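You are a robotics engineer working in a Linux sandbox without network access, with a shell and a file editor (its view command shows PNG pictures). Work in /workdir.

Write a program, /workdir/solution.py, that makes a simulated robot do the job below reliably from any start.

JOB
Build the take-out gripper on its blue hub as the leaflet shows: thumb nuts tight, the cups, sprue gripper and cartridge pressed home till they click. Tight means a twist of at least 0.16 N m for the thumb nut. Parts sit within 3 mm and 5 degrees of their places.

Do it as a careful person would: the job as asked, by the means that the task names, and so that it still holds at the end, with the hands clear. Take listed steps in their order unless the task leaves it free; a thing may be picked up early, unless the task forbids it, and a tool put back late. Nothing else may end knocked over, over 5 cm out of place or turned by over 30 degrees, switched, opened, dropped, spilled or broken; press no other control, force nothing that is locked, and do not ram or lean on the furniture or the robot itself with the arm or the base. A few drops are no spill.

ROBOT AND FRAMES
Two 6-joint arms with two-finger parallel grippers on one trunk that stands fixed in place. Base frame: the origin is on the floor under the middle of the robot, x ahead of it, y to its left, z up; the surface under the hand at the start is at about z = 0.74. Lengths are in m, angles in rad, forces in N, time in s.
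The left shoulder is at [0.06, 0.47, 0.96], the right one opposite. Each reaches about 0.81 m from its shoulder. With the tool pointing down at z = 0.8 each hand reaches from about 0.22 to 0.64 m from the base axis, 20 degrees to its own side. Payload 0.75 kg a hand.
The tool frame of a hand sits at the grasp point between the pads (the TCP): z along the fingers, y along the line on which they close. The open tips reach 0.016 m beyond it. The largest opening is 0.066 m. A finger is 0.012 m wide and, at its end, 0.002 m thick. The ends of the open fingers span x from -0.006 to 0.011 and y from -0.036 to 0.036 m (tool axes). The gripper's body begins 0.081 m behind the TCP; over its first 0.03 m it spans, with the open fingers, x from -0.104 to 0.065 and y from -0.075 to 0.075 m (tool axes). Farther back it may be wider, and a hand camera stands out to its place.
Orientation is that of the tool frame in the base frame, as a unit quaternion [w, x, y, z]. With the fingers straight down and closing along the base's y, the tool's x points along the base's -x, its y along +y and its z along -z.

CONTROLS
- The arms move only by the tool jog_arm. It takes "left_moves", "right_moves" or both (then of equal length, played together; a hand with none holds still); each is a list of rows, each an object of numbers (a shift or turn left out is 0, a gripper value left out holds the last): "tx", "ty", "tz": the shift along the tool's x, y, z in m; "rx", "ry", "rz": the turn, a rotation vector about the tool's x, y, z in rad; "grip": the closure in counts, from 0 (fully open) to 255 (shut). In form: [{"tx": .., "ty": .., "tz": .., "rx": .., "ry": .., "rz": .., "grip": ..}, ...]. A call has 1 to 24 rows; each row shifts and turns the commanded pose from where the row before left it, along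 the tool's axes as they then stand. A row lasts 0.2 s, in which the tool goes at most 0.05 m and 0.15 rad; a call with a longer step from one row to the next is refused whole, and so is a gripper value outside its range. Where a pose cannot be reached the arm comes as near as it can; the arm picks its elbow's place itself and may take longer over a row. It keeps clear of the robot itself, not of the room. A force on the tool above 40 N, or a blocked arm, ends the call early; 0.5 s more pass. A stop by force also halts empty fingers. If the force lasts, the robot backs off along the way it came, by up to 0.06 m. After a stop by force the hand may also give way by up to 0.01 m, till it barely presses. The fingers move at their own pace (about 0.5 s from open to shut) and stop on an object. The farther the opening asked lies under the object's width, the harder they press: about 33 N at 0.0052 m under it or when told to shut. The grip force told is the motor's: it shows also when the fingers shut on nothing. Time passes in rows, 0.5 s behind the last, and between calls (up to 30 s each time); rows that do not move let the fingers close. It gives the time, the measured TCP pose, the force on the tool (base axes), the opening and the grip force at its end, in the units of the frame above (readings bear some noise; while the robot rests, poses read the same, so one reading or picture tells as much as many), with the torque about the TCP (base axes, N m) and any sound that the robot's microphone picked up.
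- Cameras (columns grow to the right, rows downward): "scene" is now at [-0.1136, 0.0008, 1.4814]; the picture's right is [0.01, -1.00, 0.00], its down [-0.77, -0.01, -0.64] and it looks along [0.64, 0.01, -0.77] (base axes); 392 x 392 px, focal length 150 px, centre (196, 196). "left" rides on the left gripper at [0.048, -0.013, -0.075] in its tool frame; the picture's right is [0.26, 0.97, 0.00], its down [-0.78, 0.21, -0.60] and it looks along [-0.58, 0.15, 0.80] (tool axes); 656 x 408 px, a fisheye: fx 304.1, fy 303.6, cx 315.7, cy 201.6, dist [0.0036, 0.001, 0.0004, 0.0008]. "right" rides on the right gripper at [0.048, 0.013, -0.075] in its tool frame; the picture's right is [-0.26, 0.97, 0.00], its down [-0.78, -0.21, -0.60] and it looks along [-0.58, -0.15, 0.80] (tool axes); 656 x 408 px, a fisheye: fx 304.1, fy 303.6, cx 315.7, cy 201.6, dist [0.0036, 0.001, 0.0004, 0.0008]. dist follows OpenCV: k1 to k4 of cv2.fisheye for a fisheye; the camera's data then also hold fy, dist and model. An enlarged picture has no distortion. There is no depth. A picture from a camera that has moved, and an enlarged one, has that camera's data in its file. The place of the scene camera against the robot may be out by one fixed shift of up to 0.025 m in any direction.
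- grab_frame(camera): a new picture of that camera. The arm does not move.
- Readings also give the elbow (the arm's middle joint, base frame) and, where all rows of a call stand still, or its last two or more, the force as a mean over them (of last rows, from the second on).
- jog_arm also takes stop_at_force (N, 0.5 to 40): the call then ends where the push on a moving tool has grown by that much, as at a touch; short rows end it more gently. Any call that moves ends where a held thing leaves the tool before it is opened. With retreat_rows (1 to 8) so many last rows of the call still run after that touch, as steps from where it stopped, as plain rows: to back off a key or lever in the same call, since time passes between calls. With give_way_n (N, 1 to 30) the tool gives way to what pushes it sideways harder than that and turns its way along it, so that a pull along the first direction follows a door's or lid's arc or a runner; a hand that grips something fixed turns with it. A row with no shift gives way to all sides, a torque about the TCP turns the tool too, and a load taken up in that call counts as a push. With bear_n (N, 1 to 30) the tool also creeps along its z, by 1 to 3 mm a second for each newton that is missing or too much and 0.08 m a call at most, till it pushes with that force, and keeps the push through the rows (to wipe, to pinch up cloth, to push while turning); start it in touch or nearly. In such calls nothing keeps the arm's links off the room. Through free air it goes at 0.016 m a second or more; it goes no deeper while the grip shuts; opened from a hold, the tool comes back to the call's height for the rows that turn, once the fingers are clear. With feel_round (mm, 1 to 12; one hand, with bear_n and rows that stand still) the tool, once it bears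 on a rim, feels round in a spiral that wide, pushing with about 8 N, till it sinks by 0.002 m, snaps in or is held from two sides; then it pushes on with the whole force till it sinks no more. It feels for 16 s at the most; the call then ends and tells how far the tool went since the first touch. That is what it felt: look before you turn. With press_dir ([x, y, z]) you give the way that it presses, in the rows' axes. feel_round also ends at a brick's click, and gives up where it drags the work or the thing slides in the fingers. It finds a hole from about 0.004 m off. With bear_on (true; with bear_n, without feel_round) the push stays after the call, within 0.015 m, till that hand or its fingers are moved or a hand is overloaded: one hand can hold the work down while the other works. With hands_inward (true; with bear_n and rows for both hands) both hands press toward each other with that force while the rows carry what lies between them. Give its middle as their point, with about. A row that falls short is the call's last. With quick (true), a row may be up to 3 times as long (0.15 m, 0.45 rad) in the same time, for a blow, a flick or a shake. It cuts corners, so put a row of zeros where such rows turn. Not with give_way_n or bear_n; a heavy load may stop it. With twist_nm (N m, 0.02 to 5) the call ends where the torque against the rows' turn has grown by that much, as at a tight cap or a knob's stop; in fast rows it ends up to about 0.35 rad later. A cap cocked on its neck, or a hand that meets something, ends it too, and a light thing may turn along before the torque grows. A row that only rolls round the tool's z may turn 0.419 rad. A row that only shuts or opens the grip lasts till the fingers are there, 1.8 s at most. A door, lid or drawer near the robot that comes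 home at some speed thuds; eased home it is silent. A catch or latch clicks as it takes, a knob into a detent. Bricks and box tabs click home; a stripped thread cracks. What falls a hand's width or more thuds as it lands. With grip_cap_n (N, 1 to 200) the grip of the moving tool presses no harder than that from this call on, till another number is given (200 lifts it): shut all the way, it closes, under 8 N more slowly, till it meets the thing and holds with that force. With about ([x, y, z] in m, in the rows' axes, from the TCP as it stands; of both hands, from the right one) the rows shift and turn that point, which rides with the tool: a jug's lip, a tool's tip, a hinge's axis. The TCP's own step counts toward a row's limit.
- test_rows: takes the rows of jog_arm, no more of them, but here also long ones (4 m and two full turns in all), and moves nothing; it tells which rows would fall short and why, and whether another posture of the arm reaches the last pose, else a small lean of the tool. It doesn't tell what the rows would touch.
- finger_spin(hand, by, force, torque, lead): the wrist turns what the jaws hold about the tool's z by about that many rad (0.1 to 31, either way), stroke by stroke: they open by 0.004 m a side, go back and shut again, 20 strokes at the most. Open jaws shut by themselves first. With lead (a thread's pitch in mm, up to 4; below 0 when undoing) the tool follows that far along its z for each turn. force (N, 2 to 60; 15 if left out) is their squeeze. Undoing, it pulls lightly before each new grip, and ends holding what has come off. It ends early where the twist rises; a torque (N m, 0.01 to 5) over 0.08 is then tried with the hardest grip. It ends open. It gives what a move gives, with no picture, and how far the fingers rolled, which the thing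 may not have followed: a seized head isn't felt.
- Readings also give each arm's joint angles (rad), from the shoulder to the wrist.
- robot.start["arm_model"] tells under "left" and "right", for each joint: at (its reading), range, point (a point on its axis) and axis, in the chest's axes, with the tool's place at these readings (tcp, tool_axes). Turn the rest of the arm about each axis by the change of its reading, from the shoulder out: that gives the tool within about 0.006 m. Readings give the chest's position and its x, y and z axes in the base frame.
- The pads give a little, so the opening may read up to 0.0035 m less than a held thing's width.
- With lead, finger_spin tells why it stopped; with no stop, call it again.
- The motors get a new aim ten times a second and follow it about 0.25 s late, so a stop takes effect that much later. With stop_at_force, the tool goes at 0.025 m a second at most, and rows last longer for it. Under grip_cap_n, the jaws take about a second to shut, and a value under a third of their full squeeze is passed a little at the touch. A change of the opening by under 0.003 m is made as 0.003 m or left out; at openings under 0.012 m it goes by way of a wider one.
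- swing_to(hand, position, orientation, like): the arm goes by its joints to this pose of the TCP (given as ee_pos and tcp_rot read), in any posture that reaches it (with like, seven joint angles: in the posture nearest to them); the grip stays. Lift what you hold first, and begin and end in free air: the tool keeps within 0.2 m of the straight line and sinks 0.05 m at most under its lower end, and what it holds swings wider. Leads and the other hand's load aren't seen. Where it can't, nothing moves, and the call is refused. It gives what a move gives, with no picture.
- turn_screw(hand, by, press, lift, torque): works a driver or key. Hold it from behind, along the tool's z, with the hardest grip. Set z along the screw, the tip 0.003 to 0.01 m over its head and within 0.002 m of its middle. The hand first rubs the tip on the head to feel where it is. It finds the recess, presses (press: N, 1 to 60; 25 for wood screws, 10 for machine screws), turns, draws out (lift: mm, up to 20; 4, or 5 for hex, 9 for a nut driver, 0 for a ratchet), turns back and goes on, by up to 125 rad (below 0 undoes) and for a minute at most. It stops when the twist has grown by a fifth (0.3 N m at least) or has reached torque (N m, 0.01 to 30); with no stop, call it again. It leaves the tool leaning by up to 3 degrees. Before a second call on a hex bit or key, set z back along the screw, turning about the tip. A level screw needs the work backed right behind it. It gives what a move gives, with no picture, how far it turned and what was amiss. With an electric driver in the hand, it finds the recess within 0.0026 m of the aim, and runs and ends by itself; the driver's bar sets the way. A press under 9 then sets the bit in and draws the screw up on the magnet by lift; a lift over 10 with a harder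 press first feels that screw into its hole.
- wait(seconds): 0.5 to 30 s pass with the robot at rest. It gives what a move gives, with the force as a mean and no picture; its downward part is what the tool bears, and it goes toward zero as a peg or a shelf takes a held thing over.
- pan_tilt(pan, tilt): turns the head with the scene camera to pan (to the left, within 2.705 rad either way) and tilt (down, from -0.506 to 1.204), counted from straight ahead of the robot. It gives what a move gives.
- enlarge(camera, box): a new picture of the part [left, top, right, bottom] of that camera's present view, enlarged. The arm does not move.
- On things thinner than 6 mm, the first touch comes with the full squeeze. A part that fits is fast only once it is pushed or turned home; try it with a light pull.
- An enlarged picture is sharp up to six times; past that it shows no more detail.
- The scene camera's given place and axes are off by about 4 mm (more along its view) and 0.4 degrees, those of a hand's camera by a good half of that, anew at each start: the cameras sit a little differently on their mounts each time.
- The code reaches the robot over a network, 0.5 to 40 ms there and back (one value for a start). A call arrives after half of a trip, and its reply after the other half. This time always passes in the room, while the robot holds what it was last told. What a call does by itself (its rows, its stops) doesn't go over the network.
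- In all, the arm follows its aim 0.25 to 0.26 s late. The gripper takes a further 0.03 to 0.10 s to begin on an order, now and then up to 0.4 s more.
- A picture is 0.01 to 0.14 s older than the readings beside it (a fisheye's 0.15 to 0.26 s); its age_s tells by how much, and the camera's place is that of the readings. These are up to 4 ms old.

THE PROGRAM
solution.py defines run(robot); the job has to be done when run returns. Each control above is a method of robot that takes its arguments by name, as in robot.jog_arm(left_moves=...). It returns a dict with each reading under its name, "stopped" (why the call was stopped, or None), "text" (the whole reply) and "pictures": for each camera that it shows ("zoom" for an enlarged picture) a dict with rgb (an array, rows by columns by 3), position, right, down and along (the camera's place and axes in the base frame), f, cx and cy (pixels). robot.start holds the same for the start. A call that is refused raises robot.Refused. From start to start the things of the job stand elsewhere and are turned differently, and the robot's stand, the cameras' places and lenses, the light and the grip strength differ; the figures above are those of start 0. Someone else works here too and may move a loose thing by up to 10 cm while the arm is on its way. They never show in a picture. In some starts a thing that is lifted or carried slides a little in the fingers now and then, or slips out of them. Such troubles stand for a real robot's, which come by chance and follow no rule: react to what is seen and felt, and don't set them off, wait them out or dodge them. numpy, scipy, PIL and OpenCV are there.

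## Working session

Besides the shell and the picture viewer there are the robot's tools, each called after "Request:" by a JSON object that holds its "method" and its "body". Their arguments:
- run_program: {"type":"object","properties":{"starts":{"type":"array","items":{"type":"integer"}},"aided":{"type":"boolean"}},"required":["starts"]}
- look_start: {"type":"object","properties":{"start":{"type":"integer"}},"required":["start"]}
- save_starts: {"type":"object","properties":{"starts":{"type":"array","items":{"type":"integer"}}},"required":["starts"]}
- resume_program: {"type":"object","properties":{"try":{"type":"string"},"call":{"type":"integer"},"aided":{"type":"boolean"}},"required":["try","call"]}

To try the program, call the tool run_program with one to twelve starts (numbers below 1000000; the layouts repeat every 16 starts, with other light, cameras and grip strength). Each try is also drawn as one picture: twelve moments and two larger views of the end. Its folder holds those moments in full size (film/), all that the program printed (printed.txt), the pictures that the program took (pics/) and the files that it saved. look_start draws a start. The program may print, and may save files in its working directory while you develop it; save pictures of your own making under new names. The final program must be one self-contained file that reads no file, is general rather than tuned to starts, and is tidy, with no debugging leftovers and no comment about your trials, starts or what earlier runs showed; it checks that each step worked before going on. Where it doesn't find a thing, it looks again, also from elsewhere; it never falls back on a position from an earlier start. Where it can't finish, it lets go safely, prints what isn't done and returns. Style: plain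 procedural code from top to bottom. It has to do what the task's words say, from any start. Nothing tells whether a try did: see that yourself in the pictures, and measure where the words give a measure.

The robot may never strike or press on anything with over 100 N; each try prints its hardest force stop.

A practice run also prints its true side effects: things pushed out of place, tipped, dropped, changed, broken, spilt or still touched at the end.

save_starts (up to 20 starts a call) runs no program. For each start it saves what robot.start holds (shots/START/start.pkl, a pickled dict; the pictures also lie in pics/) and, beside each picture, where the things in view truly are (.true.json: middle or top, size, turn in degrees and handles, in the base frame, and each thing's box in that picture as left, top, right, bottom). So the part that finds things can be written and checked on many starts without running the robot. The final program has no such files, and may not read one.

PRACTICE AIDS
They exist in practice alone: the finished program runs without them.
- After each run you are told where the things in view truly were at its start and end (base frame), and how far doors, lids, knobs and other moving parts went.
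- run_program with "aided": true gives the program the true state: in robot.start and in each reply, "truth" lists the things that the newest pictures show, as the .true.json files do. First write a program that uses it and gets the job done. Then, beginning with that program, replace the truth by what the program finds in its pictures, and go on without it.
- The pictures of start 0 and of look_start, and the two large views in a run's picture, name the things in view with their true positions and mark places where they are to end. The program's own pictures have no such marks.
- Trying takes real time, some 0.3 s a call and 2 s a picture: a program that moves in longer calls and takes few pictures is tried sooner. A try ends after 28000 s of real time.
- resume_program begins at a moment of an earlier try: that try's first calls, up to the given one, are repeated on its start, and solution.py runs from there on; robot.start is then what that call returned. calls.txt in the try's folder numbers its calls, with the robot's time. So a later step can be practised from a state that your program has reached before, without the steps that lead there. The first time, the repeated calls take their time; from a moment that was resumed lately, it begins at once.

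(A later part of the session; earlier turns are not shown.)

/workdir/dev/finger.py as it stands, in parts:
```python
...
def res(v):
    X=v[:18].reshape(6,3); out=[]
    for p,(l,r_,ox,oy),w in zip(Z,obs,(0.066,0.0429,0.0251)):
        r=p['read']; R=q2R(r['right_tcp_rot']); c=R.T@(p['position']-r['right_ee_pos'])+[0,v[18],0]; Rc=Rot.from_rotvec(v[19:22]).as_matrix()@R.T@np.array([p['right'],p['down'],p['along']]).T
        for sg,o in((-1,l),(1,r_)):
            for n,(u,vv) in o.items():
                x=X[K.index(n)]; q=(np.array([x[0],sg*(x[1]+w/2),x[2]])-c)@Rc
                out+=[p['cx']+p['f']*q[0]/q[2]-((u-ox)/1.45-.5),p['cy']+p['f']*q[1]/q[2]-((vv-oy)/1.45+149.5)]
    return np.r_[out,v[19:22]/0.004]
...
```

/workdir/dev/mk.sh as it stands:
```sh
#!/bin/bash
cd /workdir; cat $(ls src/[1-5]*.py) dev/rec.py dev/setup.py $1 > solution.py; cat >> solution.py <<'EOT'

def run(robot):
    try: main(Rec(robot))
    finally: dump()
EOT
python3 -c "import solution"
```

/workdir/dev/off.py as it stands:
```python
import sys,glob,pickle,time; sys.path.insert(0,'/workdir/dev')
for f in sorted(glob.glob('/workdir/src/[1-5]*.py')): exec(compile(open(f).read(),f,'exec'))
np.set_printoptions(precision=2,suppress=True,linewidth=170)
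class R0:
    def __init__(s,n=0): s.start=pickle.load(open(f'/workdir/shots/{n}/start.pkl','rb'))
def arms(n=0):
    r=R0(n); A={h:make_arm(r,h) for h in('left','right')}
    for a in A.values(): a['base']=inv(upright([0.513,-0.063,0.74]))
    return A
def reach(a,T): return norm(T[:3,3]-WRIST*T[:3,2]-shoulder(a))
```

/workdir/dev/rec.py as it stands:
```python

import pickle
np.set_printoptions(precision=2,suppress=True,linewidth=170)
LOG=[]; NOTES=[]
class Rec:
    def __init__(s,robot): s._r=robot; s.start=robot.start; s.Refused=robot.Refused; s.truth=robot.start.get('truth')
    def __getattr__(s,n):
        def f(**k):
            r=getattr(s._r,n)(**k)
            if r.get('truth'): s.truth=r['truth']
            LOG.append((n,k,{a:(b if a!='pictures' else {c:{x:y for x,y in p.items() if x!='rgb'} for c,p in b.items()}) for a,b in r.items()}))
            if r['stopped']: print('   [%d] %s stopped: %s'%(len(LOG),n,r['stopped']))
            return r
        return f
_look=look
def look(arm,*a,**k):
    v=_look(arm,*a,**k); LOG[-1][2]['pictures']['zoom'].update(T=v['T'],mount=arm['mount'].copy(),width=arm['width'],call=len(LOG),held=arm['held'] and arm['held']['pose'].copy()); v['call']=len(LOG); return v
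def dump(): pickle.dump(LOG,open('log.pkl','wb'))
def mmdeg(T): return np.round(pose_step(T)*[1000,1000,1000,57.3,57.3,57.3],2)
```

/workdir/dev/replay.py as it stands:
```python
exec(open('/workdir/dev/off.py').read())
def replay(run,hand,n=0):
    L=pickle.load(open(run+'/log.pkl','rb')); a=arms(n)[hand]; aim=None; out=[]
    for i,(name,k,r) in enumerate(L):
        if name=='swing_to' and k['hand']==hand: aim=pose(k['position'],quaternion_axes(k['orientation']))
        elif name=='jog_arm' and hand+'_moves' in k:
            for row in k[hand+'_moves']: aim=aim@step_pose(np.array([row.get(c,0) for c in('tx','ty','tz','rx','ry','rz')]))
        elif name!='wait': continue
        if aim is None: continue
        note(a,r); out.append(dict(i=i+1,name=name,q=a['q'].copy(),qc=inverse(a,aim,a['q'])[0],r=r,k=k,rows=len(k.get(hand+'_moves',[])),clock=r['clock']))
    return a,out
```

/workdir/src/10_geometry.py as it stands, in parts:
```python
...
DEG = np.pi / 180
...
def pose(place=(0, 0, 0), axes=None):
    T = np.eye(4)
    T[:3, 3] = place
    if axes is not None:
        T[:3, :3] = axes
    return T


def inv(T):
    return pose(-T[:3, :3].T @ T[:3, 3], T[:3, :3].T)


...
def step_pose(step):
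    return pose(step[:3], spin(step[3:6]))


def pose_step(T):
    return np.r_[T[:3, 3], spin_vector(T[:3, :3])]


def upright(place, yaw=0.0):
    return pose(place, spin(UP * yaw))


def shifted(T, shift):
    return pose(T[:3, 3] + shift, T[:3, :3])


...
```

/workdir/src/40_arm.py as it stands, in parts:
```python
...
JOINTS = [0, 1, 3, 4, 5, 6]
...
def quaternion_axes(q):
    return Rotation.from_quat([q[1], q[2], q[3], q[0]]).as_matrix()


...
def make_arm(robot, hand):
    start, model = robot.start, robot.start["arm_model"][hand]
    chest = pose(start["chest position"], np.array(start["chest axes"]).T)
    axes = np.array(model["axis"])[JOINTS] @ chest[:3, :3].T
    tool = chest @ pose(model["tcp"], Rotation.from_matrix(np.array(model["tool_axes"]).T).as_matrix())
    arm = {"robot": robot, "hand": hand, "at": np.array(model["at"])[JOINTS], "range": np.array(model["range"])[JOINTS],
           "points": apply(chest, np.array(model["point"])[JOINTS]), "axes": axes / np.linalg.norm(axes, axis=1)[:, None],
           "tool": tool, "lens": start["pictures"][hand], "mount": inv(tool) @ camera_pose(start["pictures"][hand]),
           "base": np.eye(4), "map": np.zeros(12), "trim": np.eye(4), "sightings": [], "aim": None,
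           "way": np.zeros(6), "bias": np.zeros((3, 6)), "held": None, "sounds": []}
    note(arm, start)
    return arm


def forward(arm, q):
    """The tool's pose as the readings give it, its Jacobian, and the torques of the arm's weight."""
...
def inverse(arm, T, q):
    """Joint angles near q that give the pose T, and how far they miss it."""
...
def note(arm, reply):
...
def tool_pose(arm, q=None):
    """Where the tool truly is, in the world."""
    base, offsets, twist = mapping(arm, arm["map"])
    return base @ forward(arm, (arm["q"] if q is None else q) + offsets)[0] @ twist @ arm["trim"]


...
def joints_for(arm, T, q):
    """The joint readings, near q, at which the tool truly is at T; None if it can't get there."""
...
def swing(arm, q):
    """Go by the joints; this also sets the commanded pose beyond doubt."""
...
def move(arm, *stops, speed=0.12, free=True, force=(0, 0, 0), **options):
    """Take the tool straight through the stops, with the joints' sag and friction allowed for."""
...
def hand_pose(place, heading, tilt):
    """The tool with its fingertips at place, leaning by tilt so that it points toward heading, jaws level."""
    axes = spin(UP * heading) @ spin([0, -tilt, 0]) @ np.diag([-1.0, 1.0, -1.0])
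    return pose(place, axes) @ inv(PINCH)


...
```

```bash
cd /workdir; cat > dev/e2.py <<'EOF'
def main(robot):
    a=make_arm(robot,'right'); a['base']=inv(upright([0.513,-0.063,0.74]))
    swing(a,joints_for(a,hand_pose([-0.25,-0.27,0.26],0,0),a['q']))
    T0=hand_pose([0.042,0,0.17],40*DEG,25*DEG)
    move(a,shifted(T0,[0,0,0.03]),T0)
    np.set_printoptions(precision=1)
    def show(t):
        qc=inverse(a,a['aim'],a['q'])[0]; print(t,(a['q']-qc)*1000,(a['q']-q0)*1000,mmdeg(pose(-T1[:3,3])@pose(tool_pose(a)[:3,3],tool_pose(a)[:3,:3]@T1[:3,:3].T)))
    q0=a['q']; T1=tool_pose(a)
    def rows(R,**o):
        note(a,robot.jog_arm(right_moves=R,**o))
        for r in R: a['aim']=a['aim']@step_pose(np.array([r.get(c,0) for c in('tx','ty','tz','rx','ry','rz')]))
    for k in range(6): rows([{'tz':0.}]); show('zero')
    for k in range(2): note(a,robot.wait(seconds=2)); show('wait')
    for k in range(8): rows([{'tz':1e-6}]); show('1e-6')
    for k in range(8): rows([{'tz':1e-4*(-1)**k}]); show('1e-4')
    for k in range(8): rows([{'tz':1e-3*(-1)**k}]); show('1e-3')
    for k in range(8): rows([{'tz':1e-3},{'tz':-1e-3}]); show('+-1e-3')
    for k in range(8): rows([{'tz':1e-3},{'tz':-1e-3}]+[{'tz':0}]*6); show('+-1e-3 rest')
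    for k in range(8): rows([{'tz':1e-2*(-1)**k}]); show('1e-2')
    for k in range(8): rows([{'tz':1e-3*(-1)**k}]*10); show('10x1e-3')
    for k in range(8): rows([{'tz':1e-3*(-1)**k}]*10,stop_at_force=30); show('10x1e-3 saf')
    for k in range(8): a['q']=q0+0; swing(a,q0+np.array([0,1,1,0,1,0])*0.003*(k+1)); show('swing')
    for k in range(4): swing(a,q0+0.03); show('swing same')
EOF
bash dev/mk.sh dev/e2.py
```

```text
(no output)
```

Request:
{"method": "run_program", "body": {"starts": [0], "aided": true}}

```text
start 0: the program ran to its end; ended at 112 s after 86 calls; force stops 0; side effects: none; picture: runs/009_start0/film.png
truly, at the start (base frame, m): cup rail middle [0.547, 0.144, 0.771], turned -85.0 degrees; cup rail middle [0.592, 0.13, 0.771], turned -87.0 degrees; thumb nut middle [0.424, 0.143, 0.747], turned -73.0 degrees; suction cup middle [0.513, -0.211, 0.763], turned -86.0 degrees; suction cup middle [0.518, -0.275, 0.763], turned -86.0 degrees; thumb nut middle [0.487, 0.082, 0.747], turned -64.0 degrees; suction cup middle [0.577, -0.207, 0.763], turned -86.0 degrees; suction cup middle [0.581, -0.271, 0.763], turned -86.0 degrees; sprue gripper middle [0.375, -0.142, 0.78], turned -89.0 degrees; vacuum cartridge middle [0.376, -0.21, 0.771], turned -89.0 degrees; parts block middle [0.376, -0.176, 0.749], turned -89.0 degrees; peg board middle [0.547, -0.241, 0.748], turned -86.0 degrees
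truly, at the end (base frame, m): cup rail middle [0.547, 0.144, 0.771], turned -85.0 degrees; cup rail middle [0.592, 0.13, 0.771], turned -87.0 degrees; thumb nut middle [0.424, 0.143, 0.747], turned -73.0 degrees; suction cup middle [0.513, -0.211, 0.763], turned -86.0 degrees; thumb nut middle [0.487, 0.082, 0.747], turned -64.0 degrees; suction cup middle [0.577, -0.207, 0.763], turned -86.0 degrees; suction cup middle [0.581, -0.271, 0.763], turned -86.0 degrees; sprue gripper middle [0.375, -0.142, 0.78], turned -89.0 degrees; vacuum cartridge middle [0.376, -0.21, 0.771], turned -89.0 degrees; gripper leaflet middle [0.738, 0.037, 0.873], turned -92.0 degrees; peg board middle [0.547, -0.241, 0.748], turned -86.0 degrees; parts block middle [0.376, -0.176, 0.749], turned -89.0 degrees
.3  -1.3 -20.1  -1.    1.3   0. ]
10x1e-3 [ 0.1  9.3 29.4 -0.4 -6.6  2.3] [ -1.3  26.6   5.1   4.  -11.   -3.2] [ -0.1  -0.3 -18.   -0.6   1.    0.1]
10x1e-3 [ 0.5 34.9 14.1 -0.9 -5.9  1.6] [-1.  25.2  9.7  3.6 -3.1 -4. ] [ -2.   -1.7 -19.5  -1.1   1.5   0.1]
10x1e-3 saf [ 0.1  8.6 28.1  0.  -4.4  0.2] [-1.4 25.8  3.7  4.5 -8.7 -5.3] [ -0.2  -0.3 -17.2  -0.7   1.    0.2]
10x1e-3 saf [ 0.5 36.  11.8 -0.8 -4.6  1.5] [-1.1 26.3  7.4  3.6 -1.9 -4.1] [ -1.8  -1.6 -19.4  -1.1   1.5   0.1]
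10x1e-3 saf [ 0.5  6.1 30.7 -2.1 -8.4  3.2] [ -1.   23.4   6.3   2.3 -12.7  -2.3] [  0.1  -0.2 -16.3  -0.6   0.8   0.1]
10x1e-3 saf [ 0.1 34.  10.9 -0.  -6.1  0.9] [-1.5 24.3  6.4  4.4 -3.3 -4.7] [ -1.3  -1.3 -17.7  -0.9   1.3   0.1]
10x1e-3 saf [ 0.3  7.8 27.1 -1.2 -4.6  2.7] [-1.2 25.1  2.7  3.2 -8.9 -2.8] [  0.1  -0.2 -16.3  -0.6   0.9   0.1]
10x1e-3 saf [ 0.3 35.   7.7 -0.7 -6.1  0.6] [-1.3 25.3  3.2  3.8 -3.3 -5. ] [ -0.8  -0.9 -17.1  -0.8   1.2   0.2]
10x1e-3 saf [-0.1  7.9 27.5 -0.2 -9.9  1.3] [ -1.5  25.2   3.2   4.2 -14.2  -4.2] [  0.8   0.3 -16.1  -0.4   0.7   0.1]
10x1e-3 saf [ 0.4 35.9  9.3 -0.7 -8.6  0.7] [-1.2 26.2  4.9  3.7 -5.9 -4.9] [ -0.8  -0.8 -18.1  -0.8   1.2   0.2]
swing [-1.6 34.2  4.   2.4  1.2 -4.2] [-1.6 27.4  2.9  2.4  3.9 -4.2] [ -1.6  -2.1 -18.9  -1.2   1.5   0.1]
swing [-0.4 30.1  6.8 -3.8 -2.7 -1. ] [-0.4 26.3  8.7 -3.8  3.1 -1. ] [ -2.2  -3.  -20.3  -1.6   1.5   0.1]
swing [-0.7 28.8  3.4 -2.7  8.  -2.2] [-0.7 28.   8.3 -2.6 16.9 -2.2] [ -4.2  -4.6 -22.3  -2.1   2.2   0.1]
swing [-0.7 22.1 13.6 -1.9 -2.7 -2.4] [-0.7 24.3 21.5 -1.9  9.3 -2.4] [ -5.3  -5.3 -24.3  -2.1   2.3   0.1]
swing [-0.3 21.  12.  -3.5 -6.6 -1.5] [-0.3 26.2 23.  -3.5  8.3 -1.5] [ -5.5  -5.5 -26.   -2.3   2.4   0.1]
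swing [-0.7 19.3  6.7 -3.4 -2.1 -1.3] [-0.7 27.4 20.7 -3.4 16.  -1.3] [ -6.1  -6.3 -26.5  -2.5   2.7   0.1]
swing [-1.1 14.4 10.7 -0.7  2.1 -3.8] [-1.1 25.5 27.6 -0.6 23.2 -3.8] [ -8.4  -7.9 -28.4  -2.9   3.3   0.1]
swing [-0.9 13.4 10.7 -2.1 -3.5 -3. ] [-0.9 27.6 30.6 -2.1 20.6 -3. ] [ -8.6  -8.2 -30.6  -3.    3.4   0.1]
swing same [-0.9 12.5 14.4 -4.1  5.  -4. ] [33.1 32.7 26.3 31.4 35.3 32. ] [-27.8  11.2 -33.1  -1.6   5.8   0. ]
swing same [ 6.  40.6  3.7  0.6  1.3  9.4] [33.9 30.4 29.7 28.3 32.9 33.7] [-27.9  11.  -32.8  -1.6   5.6   0. ]
swing same [ 6.  39.3  4.5 -6.9  2.   7.4] [33.9 29.1 30.5 28.6 33.6 31.7] [-28.1  10.9 -32.3  -1.7   5.6   0.1]
swing same [ 5.3  9.5 18.8 -3.8  2.5  5.7] [33.2 29.6 30.6 31.8 34.1 30. ] [-28.3  10.9 -32.7  -1.6   5.8   0.1]
```

```bash
cd /workdir; cat $(ls -d runs/* | tail -1)/printed.txt
```

```text
zero [ 1.3 10.7  2.7 -3.6 -0.2  5.1] [-0.3  1.  -1.8  0.9  2.6 -0.5] [-0.1 -0.1 -0.2 -0.   0.1  0. ]
zero [ 1.3 10.8  3.5 -3.6 -1.1  5.1] [-0.3  1.2 -1.   0.9  1.7 -0.5] [-0.1 -0.1 -0.5 -0.   0.1  0. ]
zero [ 1.7  9.8  6.5 -3.7 -3.   5.5] [ 0.1  0.1  2.   0.7 -0.2 -0.1] [-0.4 -0.1 -0.8 -0.   0.1  0. ]
zero [ 1.4 11.5  3.4 -2.9  0.2  5. ] [-0.1  1.8 -1.1  1.6  3.  -0.6] [-0.4 -0.1 -1.  -0.1  0.2  0. ]
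zero [ 1.4 10.9  5.2 -2.9 -1.   5. ] [-0.2  1.2  0.8  1.6  1.7 -0.7] [-0.5 -0.2 -1.2 -0.1  0.2  0. ]
zero [ 1.1 10.4  7.2 -2.7 -2.5  4.6] [-0.5  0.7  2.7  1.7  0.3 -1. ] [-0.5 -0.4 -1.5 -0.1  0.2  0. ]
wait [ 1.7 12.   5.9 -5.3 -1.7  6.7] [ 0.2  2.3  1.4 -0.9  1.   1.1] [-0.4 -0.4 -2.1 -0.2  0.2 -0. ]
wait [ 1.1 12.3  7.5 -4.3 -1.8  5.7] [-0.5  2.6  3.   0.2  1.   0.1] [-0.5 -0.8 -2.9 -0.2  0.3 -0. ]
1e-6 [ 1.2 11.9  8.5 -4.3 -2.4  5.8] [-0.4  2.2  4.   0.1  0.3  0.2] [-0.6 -0.8 -3.  -0.2  0.3 -0. ]
1e-6 [ 1.2 12.   9.  -4.3 -3.   5.8] [-0.4  2.3  4.5  0.1 -0.3  0.2] [-0.6 -0.8 -3.2 -0.2  0.3 -0. ]
1e-6 [ 1.2 12.1  9.2 -4.3 -3.3  5.8] [-0.4  2.4  4.8  0.1 -0.6  0.2] [-0.6 -0.8 -3.3 -0.2  0.3 -0. ]
1e-6 [ 1.5 11.7 10.9 -4.5 -4.6  6.3] [-0.   2.   6.4 -0.  -1.8  0.6] [-0.8 -0.7 -3.6 -0.2  0.3 -0. ]
1e-6 [ 1.7 11.4 11.8 -4.5 -5.2  6.4] [ 0.1  1.7  7.4 -0.1 -2.5  0.8] [-0.9 -0.7 -3.7 -0.2  0.3 -0. ]
1e-6 [ 1.4 13.1  8.7 -3.7 -2.   5.9] [-0.2  3.4  4.3  0.8  0.7  0.3] [-0.9 -0.7 -3.9 -0.3  0.4 -0. ]
1e-6 [ 1.3 12.8  9.6 -3.6 -2.6  5.7] [-0.3  3.2  5.1  0.8  0.1  0.1] [-0.9 -0.8 -4.  -0.3  0.4 -0. ]
1e-6 [ 1.3 12.9  9.8 -3.6 -2.9  5.7] [-0.3  3.2  5.4  0.8 -0.2  0.1] [-0.9 -0.8 -4.1 -0.3  0.4 -0. ]
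1e-4 [ 0.9 13.7  7.3 -3.4 -1.2  5.4] [-0.6  4.3  2.6  1.   1.5 -0.3] [-0.6 -0.8 -3.9 -0.3  0.4 -0. ]
1e-4 [ 1.1 13.7  8.4 -3.5 -2.2  5.5] [-0.5  4.   3.9  0.9  0.5 -0.1] [-0.7 -0.8 -4.1 -0.3  0.4 -0. ]
1e-4 [ 1.1 13.5  8.8 -3.5 -2.4  5.5] [-0.5  4.1  4.1  0.9  0.2 -0.1] [-0.7 -0.8 -4.2 -0.3  0.4 -0. ]
1e-4 [ 0.9 13.5  9.5 -3.4 -3.1  5.3] [-0.7  3.8  5.   1.  -0.3 -0.3] [-0.7 -0.9 -4.3 -0.3  0.4 -0. ]
1e-4 [ 1.3 12.9 11.5 -3.6 -4.6  5.7] [-0.3  3.5  6.8  0.8 -1.9  0.1] [-0.9 -0.8 -4.7 -0.3  0.4 -0. ]
1e-4 [ 1.8 15.1  7.4 -5.3 -0.2  6.8] [ 0.2  5.4  3.  -0.8  2.5  1.2] [-1.  -0.8 -4.8 -0.4  0.5 -0. ]
1e-4 [ 1.8 14.9  7.9 -5.3 -0.4  6.8] [ 0.2  5.4  3.2 -0.8  2.2  1.2] [-1.  -0.8 -4.9 -0.4  0.5 -0. ]
1e-4 [ 1.1 13.4 14.8 -3.5 -8.5  5.5] [-0.4  3.8 10.4  0.9 -5.7 -0.1] [-0.9 -0.9 -5.9 -0.3  0.4 -0. ]
1e-3 [ 1.6 13.2 12.6 -5.1 -3.5  6.5] [-0.   6.2  6.3 -0.7 -1.5  0.9] [-0.9 -0.9 -6.2 -0.4  0.5 -0. ]
1e-3 [ 1.6 15.9 11.  -5.1 -4.5  6.5] [-0.   6.2  6.5 -0.7 -1.8  0.9] [-0.9 -0.9 -6.3 -0.4  0.5 -0. ]
1e-3 [ 1.7 13.2 15.5 -5.2 -6.4  6.6] [ 0.1  6.2  9.2 -0.7 -4.5  1. ] [-1.  -0.9 -7.1 -0.4  0.5 -0. ]
1e-3 [ 1.6 14.5 16.8 -5.2 -9.   6.6] [ 0.1  4.9 12.4 -0.7 -6.3  0.9] [-1.2 -1.1 -7.3 -0.4  0.5 -0. ]
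1e-3 [ 0.8 11.2 20.3 -1.9 -8.   4.7] [-0.8  4.2 13.9  2.6 -6.  -0.9] [-1.5 -1.3 -7.5 -0.3  0.6 -0. ]
1e-3 [ 0.5 14.7 15.9 -1.  -5.3  4.1] [-1.   5.1 11.5  3.4 -2.6 -1.5] [-1.6 -1.4 -7.4 -0.4  0.7 -0. ]
1e-3 [ 0.6 12.8 16.2 -1.  -3.6  4.2] [-1.   5.7  9.9  3.4 -1.6 -1.4] [-1.5 -1.3 -7.3 -0.4  0.7 -0. ]
1e-3 [ 0.6 15.5 14.6 -1.  -4.7  4.2] [-1.   5.8 10.1  3.4 -1.9 -1.4] [-1.5 -1.3 -7.4 -0.4  0.7 -0. ]
+-1e-3 [ 0.4 15.2 15.4 -0.9 -5.3  4. ] [-1.2  5.5 11.   3.5 -2.5 -1.6] [-1.5 -1.4 -7.5 -0.4  0.7 -0. ]
+-1e-3 [ 0.4 15.2 15.4 -0.9 -5.3  4. ] [-1.2  5.5 11.   3.5 -2.5 -1.6] [-1.5 -1.4 -7.5 -0.4  0.7 -0. ]
+-1e-3 [ 0.6 15.5 14.8 -1.  -5.   4.2] [-1.   5.8 10.4  3.4 -2.2 -1.4] [-1.5 -1.3 -7.5 -0.4  0.7 -0. ]
+-1e-3 [ 0.6 15.5 14.8 -1.  -5.   4.2] [-1.   5.8 10.4  3.4 -2.2 -1.4] [-1.5 -1.3 -7.5 -0.4  0.7 -0. ]
+-1e-3 [ 0.6 15.6 15.1 -1.  -5.3  4.2] [-1.   5.9 10.6  3.4 -2.5 -1.4] [-1.5 -1.3 -7.6 -0.4  0.7 -0. ]
+-1e-3 [ 0.6 15.6 15.1 -1.  -5.3  4.2] [-1.   5.9 10.6  3.4 -2.5 -1.4] [-1.5 -1.3 -7.6 -0.4  0.7 -0. ]
+-1e-3 [ 0.5 16.  14.3 -1.  -4.9  4.1] [-1.1  6.3  9.9  3.5 -2.2 -1.6] [-1.4 -1.3 -7.6 -0.4  0.7 -0. ]
+-1e-3 [ 0.5 16.  14.6 -1.  -5.2  4. ] [-1.1  6.3 10.1  3.5 -2.5 -1.6] [-1.4 -1.3 -7.7 -0.4  0.7 -0. ]
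+-1e-3 rest [ 0.5 16.  14.6 -1.  -5.2  4. ] [-1.1  6.3 10.1  3.5 -2.5 -1.6] [-1.4 -1.3 -7.7 -0.4  0.7 -0. ]
+-1e-3 rest [ 0.5 16.1 14.8 -1.  -5.5  4. ] [-1.1  6.4 10.3  3.5 -2.8 -1.6] [-1.4 -1.3 -7.8 -0.4  0.7 -0. ]
+-1e-3 rest [ 0.3 16.5 14.3 -0.9 -5.4  3.9] [-1.2  6.8  9.8  3.5 -2.7 -1.7] [-1.3 -1.3 -7.9 -0.4  0.7 -0. ]
+-1e-3 rest [ 0.3 16.5 14.3 -0.9 -5.4  3.9] [-1.2  6.8  9.8  3.5 -2.7 -1.7] [-1.3 -1.3 -7.9 -0.4  0.7 -0. ]
+-1e-3 rest [ 0.1 16.1 16.5 -0.8 -7.2  3.6] [-1.5  6.4 12.   3.7 -4.4 -2. ] [-1.3 -1.5 -8.3 -0.4  0.7 -0. ]
+-1e-3 rest [ 0.9 18.7 13.9 -2.7 -4.3  5.8] [-0.7  9.   9.4  1.7 -1.5  0.2] [-1.5 -1.4 -9.2 -0.5  0.8 -0.1]
+-1e-3 rest [ 1.  17.6 16.5 -2.8 -5.8  5.9] [-0.6  8.  12.   1.7 -3.1  0.2] [-1.7 -1.5 -9.4 -0.5  0.8 -0.1]
+-1e-3 rest [ 0.9 18.  15.7 -2.7 -5.5  5.7] [-0.7  8.4 11.2  1.7 -2.7  0.1] [-1.6 -1.5 -9.4 -0.5  0.8 -0.1]
1e-2 [ 0.1  5.3 31.8 -1.1 -6.8  2.5] [ -1.4  22.5   7.4   3.3 -11.1  -3.1] [ -0.2  -0.6 -16.3  -0.6   0.9   0.1]
1e-2 [ 0.2 34.2 11.5 -1.1 -9.3  2.6] [-1.3 24.5  7.1  3.3 -6.5 -3. ] [ -0.9  -1.1 -17.8  -0.8   1.2   0.1]
1e-2 [ 0.6  6.8 27.5 -2.6 -6.   5.4] [ -0.9  24.    3.1   1.8 -10.3  -0.2] [  0.3  -0.1 -15.7  -0.5   0.8  -0.1]
1e-2 [ 0.2 36.   4.7 -1.9 -6.1  2.9] [-1.3 26.3  0.2  2.6 -3.3 -2.7] [ -0.2  -0.7 -16.6  -0.8   1.1   0.1]
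1e-2 [-0.1 12.  19.7 -1.5 -1.5  4.4] [-1.5 29.2 -4.7  2.9 -5.8 -1.1] [  0.9   0.1 -16.4  -0.6   0.9  -0.1]
1e-2 [ 0.6 40.6  8.6 -2.1 -8.1  4. ] [-0.9 31.   4.1  2.3 -5.3 -1.6] [ -0.9  -1.  -20.9  -1.    1.4   0. ]
1e-2 [-0.2 12.6 26.7 -0.3 -7.1  2. ] [ -1.6  29.8   2.3   4.1 -11.5  -3.6] [  0.4  -0.1 -19.   -0.6   1.    0.1]
1e-2 [  0.3  39.1   9.   -1.3 -11.3   3.4] [-1.3 29.4  4.6  3.2 -8.5 -2.2] [ -0.4  -0.7 -19.8  -0.8   1.2   0. ]
10x1e-3 [-0.2 13.3 22.7 -0.2 -3.9  1.9] [-1.7 30.5 -1.6  4.2 -8.2 -3.6] [  0.6   0.  -18.2  -0.6   1.    0.1]
10x1e-3 [ 0.5 36.8 13.6 -1.3 -7.4  3.6] [-1.1 27.2  9.1  3.2 -4.6 -2. ] [ -1.7  -1.6 -20.4  -1.    1.5   0. ]
10x1e-3 [-0.   9.3 31.1 -0.3 -8.3  2.1] [ -1.5  26.6   6.8   4.1 -12.7  -3.4] [ -0.1  -0.4 -18.5  -0.6   1.    0.1]
10x1e-3 [ 1.  36.5  9.4 -3.  -6.6  4.6] [-0.6 26.8  5.   1.4 -3.9 -1. ] [ -1.1  -1.1 -18.7  -1.    1.3   0. ]
10x1e-3 [ 0.2  8.  30.9 -0.5 -6.8  2.4] [ -1.2  25.3   6.5   4.  -11.1  -3.1] [ -0.3  -0.4 -17.7  -0.6   1.    0.1]
10x1e-3 [  0.9  35.9  15.3  -3.  -11.9   4.5] [-0.7 26.2 10.8  1.5 -9.1 -1.1] [ -1.3  -1.3 -20.1  -1.    1.3   0. ]
10x1e-3 [ 0.1  9.3 29.4 -0.4 -6.6  2.3] [ -1.3  26.6   5.1   4.  -11.   -3.2] [ -0.1  -0.3 -18.   -0.6   1.    0.1]
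10x1e-3 [ 0.5 34.9 14.1 -0.9 -5.9  1.6] [-1.  25.2  9.7  3.6 -3.1 -4. ] [ -2.   -1.7 -19.5  -1.1   1.5   0.1]
10x1e-3 saf [ 0.1  8.6 28.1  0.  -4.4  0.2] [-1.4 25.8  3.7  4.5 -8.7 -5.3] [ -0.2  -0.3 -17.2  -0.7   1.    0.2]
10x1e-3 saf [ 0.5 36.  11.8 -0.8 -4.6  1.5] [-1.1 26.3  7.4  3.6 -1.9 -4.1] [ -1.8  -1.6 -19.4  -1.1   1.5   0.1]
10x1e-3 saf [ 0.5  6.1 30.7 -2.1 -8.4  3.2] [ -1.   23.4   6.3   2.3 -12.7  -2.3] [  0.1  -0.2 -16.3  -0.6   0.8   0.1]
10x1e-3 saf [ 0.1 34.  10.9 -0.  -6.1  0.9] [-1.5 24.3  6.4  4.4 -3.3 -4.7] [ -1.3  -1.3 -17.7  -0.9   1.3   0.1]
10x1e-3 saf [ 0.3  7.8 27.1 -1.2 -4.6  2.7] [-1.2 25.1  2.7  3.2 -8.9 -2.8] [  0.1  -0.2 -16.3  -0.6   0.9   0.1]
10x1e-3 saf [ 0.3 35.   7.7 -0.7 -6.1  0.6] [-1.3 25.3  3.2  3.8 -3.3 -5. ] [ -0.8  -0.9 -17.1  -0.8   1.2   0.2]
10x1e-3 saf [-0.1  7.9 27.5 -0.2 -9.9  1.3] [ -1.5  25.2   3.2   4.2 -14.2  -4.2] [  0.8   0.3 -16.1  -0.4   0.7   0.1]
10x1e-3 saf [ 0.4 35.9  9.3 -0.7 -8.6  0.7] [-1.2 26.2  4.9  3.7 -5.9 -4.9] [ -0.8  -0.8 -18.1  -0.8   1.2   0.2]
swing [-1.6 34.2  4.   2.4  1.2 -4.2] [-1.6 27.4  2.9  2.4  3.9 -4.2] [ -1.6  -2.1 -18.9  -1.2   1.5   0.1]
swing [-0.4 30.1  6.8 -3.8 -2.7 -1. ] [-0.4 26.3  8.7 -3.8  3.1 -1. ] [ -2.2  -3.  -20.3  -1.6   1.5   0.1]
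swing [-0.7 28.8  3.4 -2.7  8.  -2.2] [-0.7 28.   8.3 -2.6 16.9 -2.2] [ -4.2  -4.6 -22.3  -2.1   2.2   0.1]
swing [-0.7 22.1 13.6 -1.9 -2.7 -2.4] [-0.7 24.3 21.5 -1.9  9.3 -2.4] [ -5.3  -5.3 -24.3  -2.1   2.3   0.1]
swing [-0.3 21.  12.  -3.5 -6.6 -1.5] [-0.3 26.2 23.  -3.5  8.3 -1.5] [ -5.5  -5.5 -26.   -2.3   2.4   0.1]
swing [-0.7 19.3  6.7 -3.4 -2.1 -1.3] [-0.7 27.4 20.7 -3.4 16.  -1.3] [ -6.1  -6.3 -26.5  -2.5   2.7   0.1]
swing [-1.1 14.4 10.7 -0.7  2.1 -3.8] [-1.1 25.5 27.6 -0.6 23.2 -3.8] [ -8.4  -7.9 -28.4  -2.9   3.3   0.1]
swing [-0.9 13.4 10.7 -2.1 -3.5 -3. ] [-0.9 27.6 30.6 -2.1 20.6 -3. ] [ -8.6  -8.2 -30.6  -3.    3.4   0.1]
swing same [-0.9 12.5 14.4 -4.1  5.  -4. ] [33.1 32.7 26.3 31.4 35.3 32. ] [-27.8  11.2 -33.1  -1.6   5.8   0. ]
swing same [ 6.  40.6  3.7  0.6  1.3  9.4] [33.9 30.4 29.7 28.3 32.9 33.7] [-27.9  11.  -32.8  -1.6   5.6   0. ]
swing same [ 6.  39.3  4.5 -6.9  2.   7.4] [33.9 29.1 30.5 28.6 33.6 31.7] [-28.1  10.9 -32.3  -1.7   5.6   0.1]
swing same [ 5.3  9.5 18.8 -3.8  2.5  5.7] [33.2 29.6 30.6 31.8 34.1 30. ] [-28.3  10.9 -32.7  -1.6   5.8   0.1]
```

```bash
cd /workdir; cat > /tmp/t.py <<'EOF'
exec(open('/workdir/dev/replay.py').read())
a,out=replay('runs/008_start0','right')
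np.set_printoptions(precision=1)
p=None
for o in out[7:52]:
    o['j']=np.array(o['r']['right_joint angles'])[JOINTS]
    read=pose(o['r']['right_ee_pos'],quaternion_axes(o['r']['right_tcp_rot']))
    e=pose_step(inv(forward(a,o['j'])[0])@read)*1000
    if p: print(o['i'],'dqc',(o['qc']-p['qc'])*1000,'dq',(o['j']-p['j'])*1000,'lag',(o['j']-o['qc'])*1000,'fk',e)
    p=o
print(R0().start['arm_model']['right'])
EOF
python3 /tmp/t.py
```

```text
25 dqc [-0.1 34.3 -0.1  0.1 -1.4 18.8] dq [ 0.  6.  7.  1. -1. 11.] lag [-8.  13.8  4.4  0.1  4.6 -7.8] fk [-0.1  0.9  0.6 -1.6  0.9  0.7]
26 dqc [  0.3 -32.3 -32.  -17.3   8.3 -14.4] dq [  2.  -9. -12. -15.   3.  -7.] lag [-6.3 37.  24.4  2.4 -0.7 -0.5] fk [-0.3 -0.5 -0.2  1.4 -1.   1.6]
27 dqc [-0.1 28.2 27.9 14.  -0.1 11.1] dq [ 0.  0. 11. 14.  0.  0.] lag [ -6.2   8.8   7.5   2.4  -0.7 -11.5] fk [-0.3 -0.6 -0.1  1.5 -1.3 -0.6]
28 dqc [  0.1  10.2 -24.9  -0.1   0.5   3. ] dq [  0.  10. -14.   0.   5.  10.] lag [-6.3  8.6 18.4  2.6  3.8 -4.6] fk [-0.  -0.4  0.3  1.3 -1.   0.4]
29 dqc [-10.  -34.2  22.3   0.  -10.4 -13.8] dq [ 0. -1.  3. -2. -7. -7.] lag [ 3.7 41.9 -0.8  0.5  7.3  2.2] fk [-0.3  0.  -0.3 -0.2 -1.8 -0.4]
30 dqc [-0.9 -2.   4.4  0.4  5.3  7.1] dq [ 0. -2.  4. -4.  0.  2.] lag [ 4.7 41.9 -1.2 -3.8  2.  -2.9] fk [-0.4 -0.2 -0.2 -0.4 -0.5 -0.7]
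31 dqc [-0.5 -3.4  7.3  3.1 -4.3 -6.8] dq [ 0. -5. 10.  0. -3.  0.] lag [ 5.1 40.3  1.4 -6.9  3.3  3.9] fk [-0.4 -0.4 -0.4 -0.4 -0.4  2.1]
32 dqc [ -0.3  35.4 -25.8   5.5   3.   -2.2] dq [  0.   7. -12.  11.   5.  -2.] lag [ 5.4 11.9 15.3 -1.4  5.3  4.1] fk [ 0.1 -0.4  0.   0.1  0.3  1.2]
33 dqc [ -0.4 -32.9  21.6 -11.3  -2.2  -0.5] dq [  0.   0.  -2. -12.   5.   0.] lag [ 5.8 44.8 -8.3 -2.1 12.5  4.6] fk [-0.  -0.2  0.   0.5  1.7  2. ]
34 dqc [  0.1  41.4 -35.    5.6  -3.2  -0.7] dq [ -2.   8. -12.   5. -10.   0.] lag [ 3.7 11.4 14.7 -2.6  5.7  5.3] fk [-0.1  0.7  0.5  1.3 -0.9 -1.5]
35 dqc [  0.  -34.2  25.6   2.2   8.8  -0.5] dq [ 0. -8. 21.  0.  0. -2.] lag [ 3.6 37.5 10.1 -4.9 -3.   3.8] fk [-0.   0.8  0.2 -1.7  0.6  0.8]
36 dqc [ 12.   33.2 -24.1  -3.4   5.4  11.3] dq [ 2.  1. -4.  2.  0.  4.] lag [-6.3  5.4 30.2  0.6 -8.4 -3.5] fk [0.2 0.  0.4 2.3 1.5 0.8]
37 dqc [-11.2   8.  -15.6   2.2   9.   -9.4] dq [ -2.  14. -29.   5.  21.  -4.] lag [ 2.9 11.3 16.9  3.3  3.6  1.8] fk [ 0.1  0.5  0.7  1.   0.8 -0.6]
38 dqc [ 10.3 -36.   25.9  -1.  -15.4   5.6] dq [  0.  -8.  12.  -4. -13.   2.] lag [-7.4 39.3  3.   0.3  6.  -1.8] fk [ 0.1  0.8  0.6 -1.3  1.5 -0.9]
39 dqc [  1.5 -18.4  33.3  -6.5 -13.8   2.5] dq [  2. -20.  37.  -7. -20.   2.] lag [-6.9 37.8  6.7 -0.2 -0.2 -2.3] fk [-0.1  0.3  0.  -0.6  0.1 -0.2]
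40 dqc [  0.2  29.7 -17.2   3.1   6.2   0.2] dq [ 2.  2. -7. -1. 12.  3.] lag [-5.1 10.1 16.9 -4.3  5.7  0.6] fk [-0.7  0.5 -0.3 -0.8 -0.2 -0.4]
41 dqc [-10.8  -0.   13.3   6.1  -0.4  -6.2] dq [ 0.  0.  0. 10.  0. -5.] lag [ 5.7 10.1  3.6 -0.4  6.1  1.7] fk [-0.3  0.1 -0.2  1.1 -0.5  0.1]
42 dqc [-3.   1.1  1.7 -6.6 -3.7  4. ] dq [-4.  0.  0. -3. -2.  0.] lag [ 4.7  9.   1.8  3.2  7.8 -2.2] fk [-0.2  0.6  0.2  0.3 -0.   1.4]
43 dqc [12.1  0.1  2.4 -1.  -2.2 -3.6] dq [ 0.  0.  8. -2. -9.  0.] lag [-7.4  8.9  7.5  2.3  0.9  1.4] fk [ 0.4  0.5  0.4 -0.2  2.  -1.3]
44 dqc [  4.8 -30.1   3.7  -1.2  -2.7   5.5] dq [ 7.  0.  0. -4. 13.  0.] lag [-5.3 39.   3.8 -0.5 16.6 -4.1] fk [-0.2  0.3  0.3 -1.5  0.1  1.7]
45 dqc [-13.5  -1.6   3.3   4.8 -11.    6.1] dq [ -5.  -2.   0.   7. -20.   4.] lag [ 3.3 38.6  0.4  1.7  7.6 -6.3] fk [ 0.3  0.1  0.4 -0.2  0.1  0.6]
46 dqc [11.7 30.3 -0.1 -4.2  7.6 -0. ] dq [ 2.  2.  0. -3.  4.  3.] lag [-6.4 10.4  0.5  2.9  4.  -3.2] fk [-0.3 -0.4  0.4  0.2 -0.2 -0.5]
47 dqc [  1.2 -28.9   3.5  -1.2   1.9  -7. ] dq [ 1.  0.  2. -2.  2.  0.] lag [-6.6 39.3 -1.   2.1  4.1  3.8] fk [-0.5  0.1  0.3  0.2 -1.7  1.4]
48 dqc [-10.7  -1.2   0.9   1.7   3.6  -3.4] dq [ 0. -2.  5.  2. -2. -7.] lag [ 4.2 38.5  3.   2.4 -1.5  0.2] fk [0.2 0.1 0.7 0.9 1.6 0.9]
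49 dqc [ -3.8  32.9 -28.3   1.4   9.   -1.4] dq [ -1.   4. -12.  -4.  10.   0.] lag [ 7.   9.6 19.3 -3.  -0.4  1.6] fk [ 0.3  0.3  0.5 -1.5  0.4 -0. ]
50 dqc [-1.5  1.3 -5.3  1.6  1.6  7.5] dq [ -2.   5. -12.   2.   7.   4.] lag [ 6.5 13.2 12.6 -2.7  5.  -1.9] fk [ 0.3 -0.3  0.8 -0.2  2.2 -0.9]
51 dqc [ 12.8 -30.4  18.9   1.1  -9.   -5.4] dq [ 0.  2. -2.  4. -3.  1.] lag [-6.4 45.6 -8.3  0.2 10.9  4.6] fk [-0.  -0.3 -0.  -0.9  1.1  0.5]
52 dqc [ 0.7 -8.1  9.2 -3.6 -4.2 -1.9] dq [ 3. -5.  5. -7. -4.  0.] lag [ -4.1  48.7 -12.5  -3.2  11.1   6.5] fk [-0.1  0.3 -0.3 -0.2 -0.8 -0.2]
53 dqc [-13.1  34.2  -0.    0.7   6.3  -3.2] dq [-5.  3. 14.  5. -1. -8.] lag [ 4.  17.5  1.6  1.1  3.8  1.7] fk [-0.1 -0.1  0.5 -0.9  1.8  0.6]
54 dqc [ 10.2   9.    2.4   3.4 -25.7   9.8] dq [  0.  11.  -1.   0. -27.   3.] lag [-6.2 19.5 -1.9 -2.3  2.4 -5.2] fk [-0.7 -0.2 -0.5  0.7 -0.8  0.3]
55 dqc [  2.9 -28.6   0.7  -4.5   3.5   0.3] dq [ 4. -4.  1.  0.  4.  4.] lag [-5.1 44.1 -1.6  2.3  3.  -1.5] fk [ 0.2 -0.7  0.4  1.8  0.1 -0. ]
56 dqc [-11.1  28.1 -16.9   1.6   7.7  -6.1] dq [-2.  0.  4.  0. -2.  0.] lag [ 4.  16.1 19.3  0.7 -6.8  4.6] fk [-0.6  0.4 -0.5  0.3 -0.1 -1.6]
57 dqc [-0.7  4.9 -6.   0.6  2.6 -1.8] dq [ 0.  0. -2.  0.  0.  0.] lag [ 4.7 11.2 23.3  0.1 -9.3  6.4] fk [ 0.1  0.3  0.  -0.9 -0.6 -1.3]
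58 dqc [-0.3  3.8 -6.   3.1  6.2 -0.9] dq [ 0.  2. -5.  3. 11. -4.] lag [ 5.   9.4 24.3 -0.  -4.6  3.3] fk [-0.8  0.2 -0.7  0.1 -0.  -0.3]
59 dqc [ -0.4  10.7  40.7  -2.2 -40.5   6.2] dq [  0.   9.  24.  -7. -39.   4.] lag [ 5.4  7.7  7.6 -4.8 -3.   1.1] fk [ 0.1 -0.1  0.3 -0.8  0.8 -0.6]
60 dqc [ 11.4   1.6 -21.6  -1.7   7.9  -5.2] dq [  0.   5. -10.   4.  12.   0.] lag [-6.  11.1 19.2  0.9  1.   6.3] fk [-0.1 -0.1  0.1 -0.5  1.5 -2.1]
61 dqc [  0.2 -36.2  15.    3.8  -1.6   4.6] dq [ 0. -5. -2.  5.  2. -2.] lag [-6.1 42.4  2.2  2.1  4.6 -0.3] fk [-0.5  0.2 -0.2  0.2 -1.2 -0.7]
62 dqc [-11.2  33.2   6.3  -3.5  -8.   -4.4] dq [  0.   1.   7.  -2. -14.   0.] lag [ 5.  10.1  2.9  3.7 -1.4  4.1] fk [-0.2 -0.1  0.   0.6  0.6  1.7]
63 dqc [ -0.2   0.8 -17.9  -1.8   4.3  -2.4] dq [ 0.  6. -9. -7.  9.  0.] lag [ 5.2 15.3 11.8 -1.6  3.3  6.5] fk [-0.5  0.   0.   0.8 -0.5  0.8]
64 dqc [ 0.  0. -0. -0.  0.  0.] dq [ 0.  0. -1. -1.  0.  0.] lag [ 5.2 15.3 10.8 -2.6  3.3  6.5] fk [-0.3 -0.1  0.2 -0.4  0.6 -0.4]
65 dqc [ 248.5 -127.9  639.4  -28.9 -495.7   62.9] dq [ 241. -138.  633.  -44. -498.   72.] lag [ -2.4   5.2   4.4 -17.7   1.   15.6] fk [-0.3 -0.5 -0.2  1.8 -1.8 -0.4]
66 dqc [-11.2   7.7  -6.8  -3.4  -2.6 -10. ] dq [ -2.  10.   0.  12.  -1. -18.] lag [ 6.9  7.5 11.2 -2.3  2.5  7.5] fk [0.5 0.  0.3 0.6 0.7 0.4]
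67 dqc [ -1.4 -31.3  -9.3   4.7   4.   -0.4] dq [-2. -3. -7. -2.  8. -2.] lag [ 6.2 35.8 13.5 -9.   6.5  5.9] fk [-0.4 -0.   0.1 -0.7  1.   2. ]
68 dqc [10.1 30.2 11.4  2.5  0.7  3.9] dq [ 0.  3.  0. 18. -3. -3.] lag [-3.9  8.6  2.   6.5  2.8 -1.1] fk [-0.2 -0.2  0.2 -0.5  0.6 -0.9]
{'at': [0.68801, 0.05027, 0.0, 1.4563, -0.00052, 1.65649, 0.68399], 'range': [[-3.05433, 3.05433], [-1.81514, 1.22173], [0.0, 0.0], [0.03491, 3.10669], [-3.05433, 3.05433], [-1.8326, 2.19911], [-3.05433, 3.05433]], 'point': [[0.06, -0.47, -0.0481], [0.06, -0.47, 0.0], [0.06, -0.47, 0.0], [0.1176, -0.4227, 0.2966], [0.2718, -0.2959, 0.3095], [0.3489, -0.2326, 0.3159], [0.3472, -0.2341, 0.2111]], 'axis': [[0.0, 0.0, 1.0], [-0.6349, 0.7726, 0.0], [0.0, 0.0, 0.0], [-0.6349, 0.7726, 0.0], [0.771, 0.6336, 0.0641], [-0.6349, 0.7726, -0.0006], [-0.0163, -0.0141, -0.9998]], 'slides': [False, False, False, False, False, False, False], 'tcp': [0.3457, -0.2354, 0.1162], 'tool_axes': [[-0.9999, -0.003, 0.0155], [-0.0033, 0.9999, -0.014], [-0.0155, -0.0141, -0.9998]]}
```

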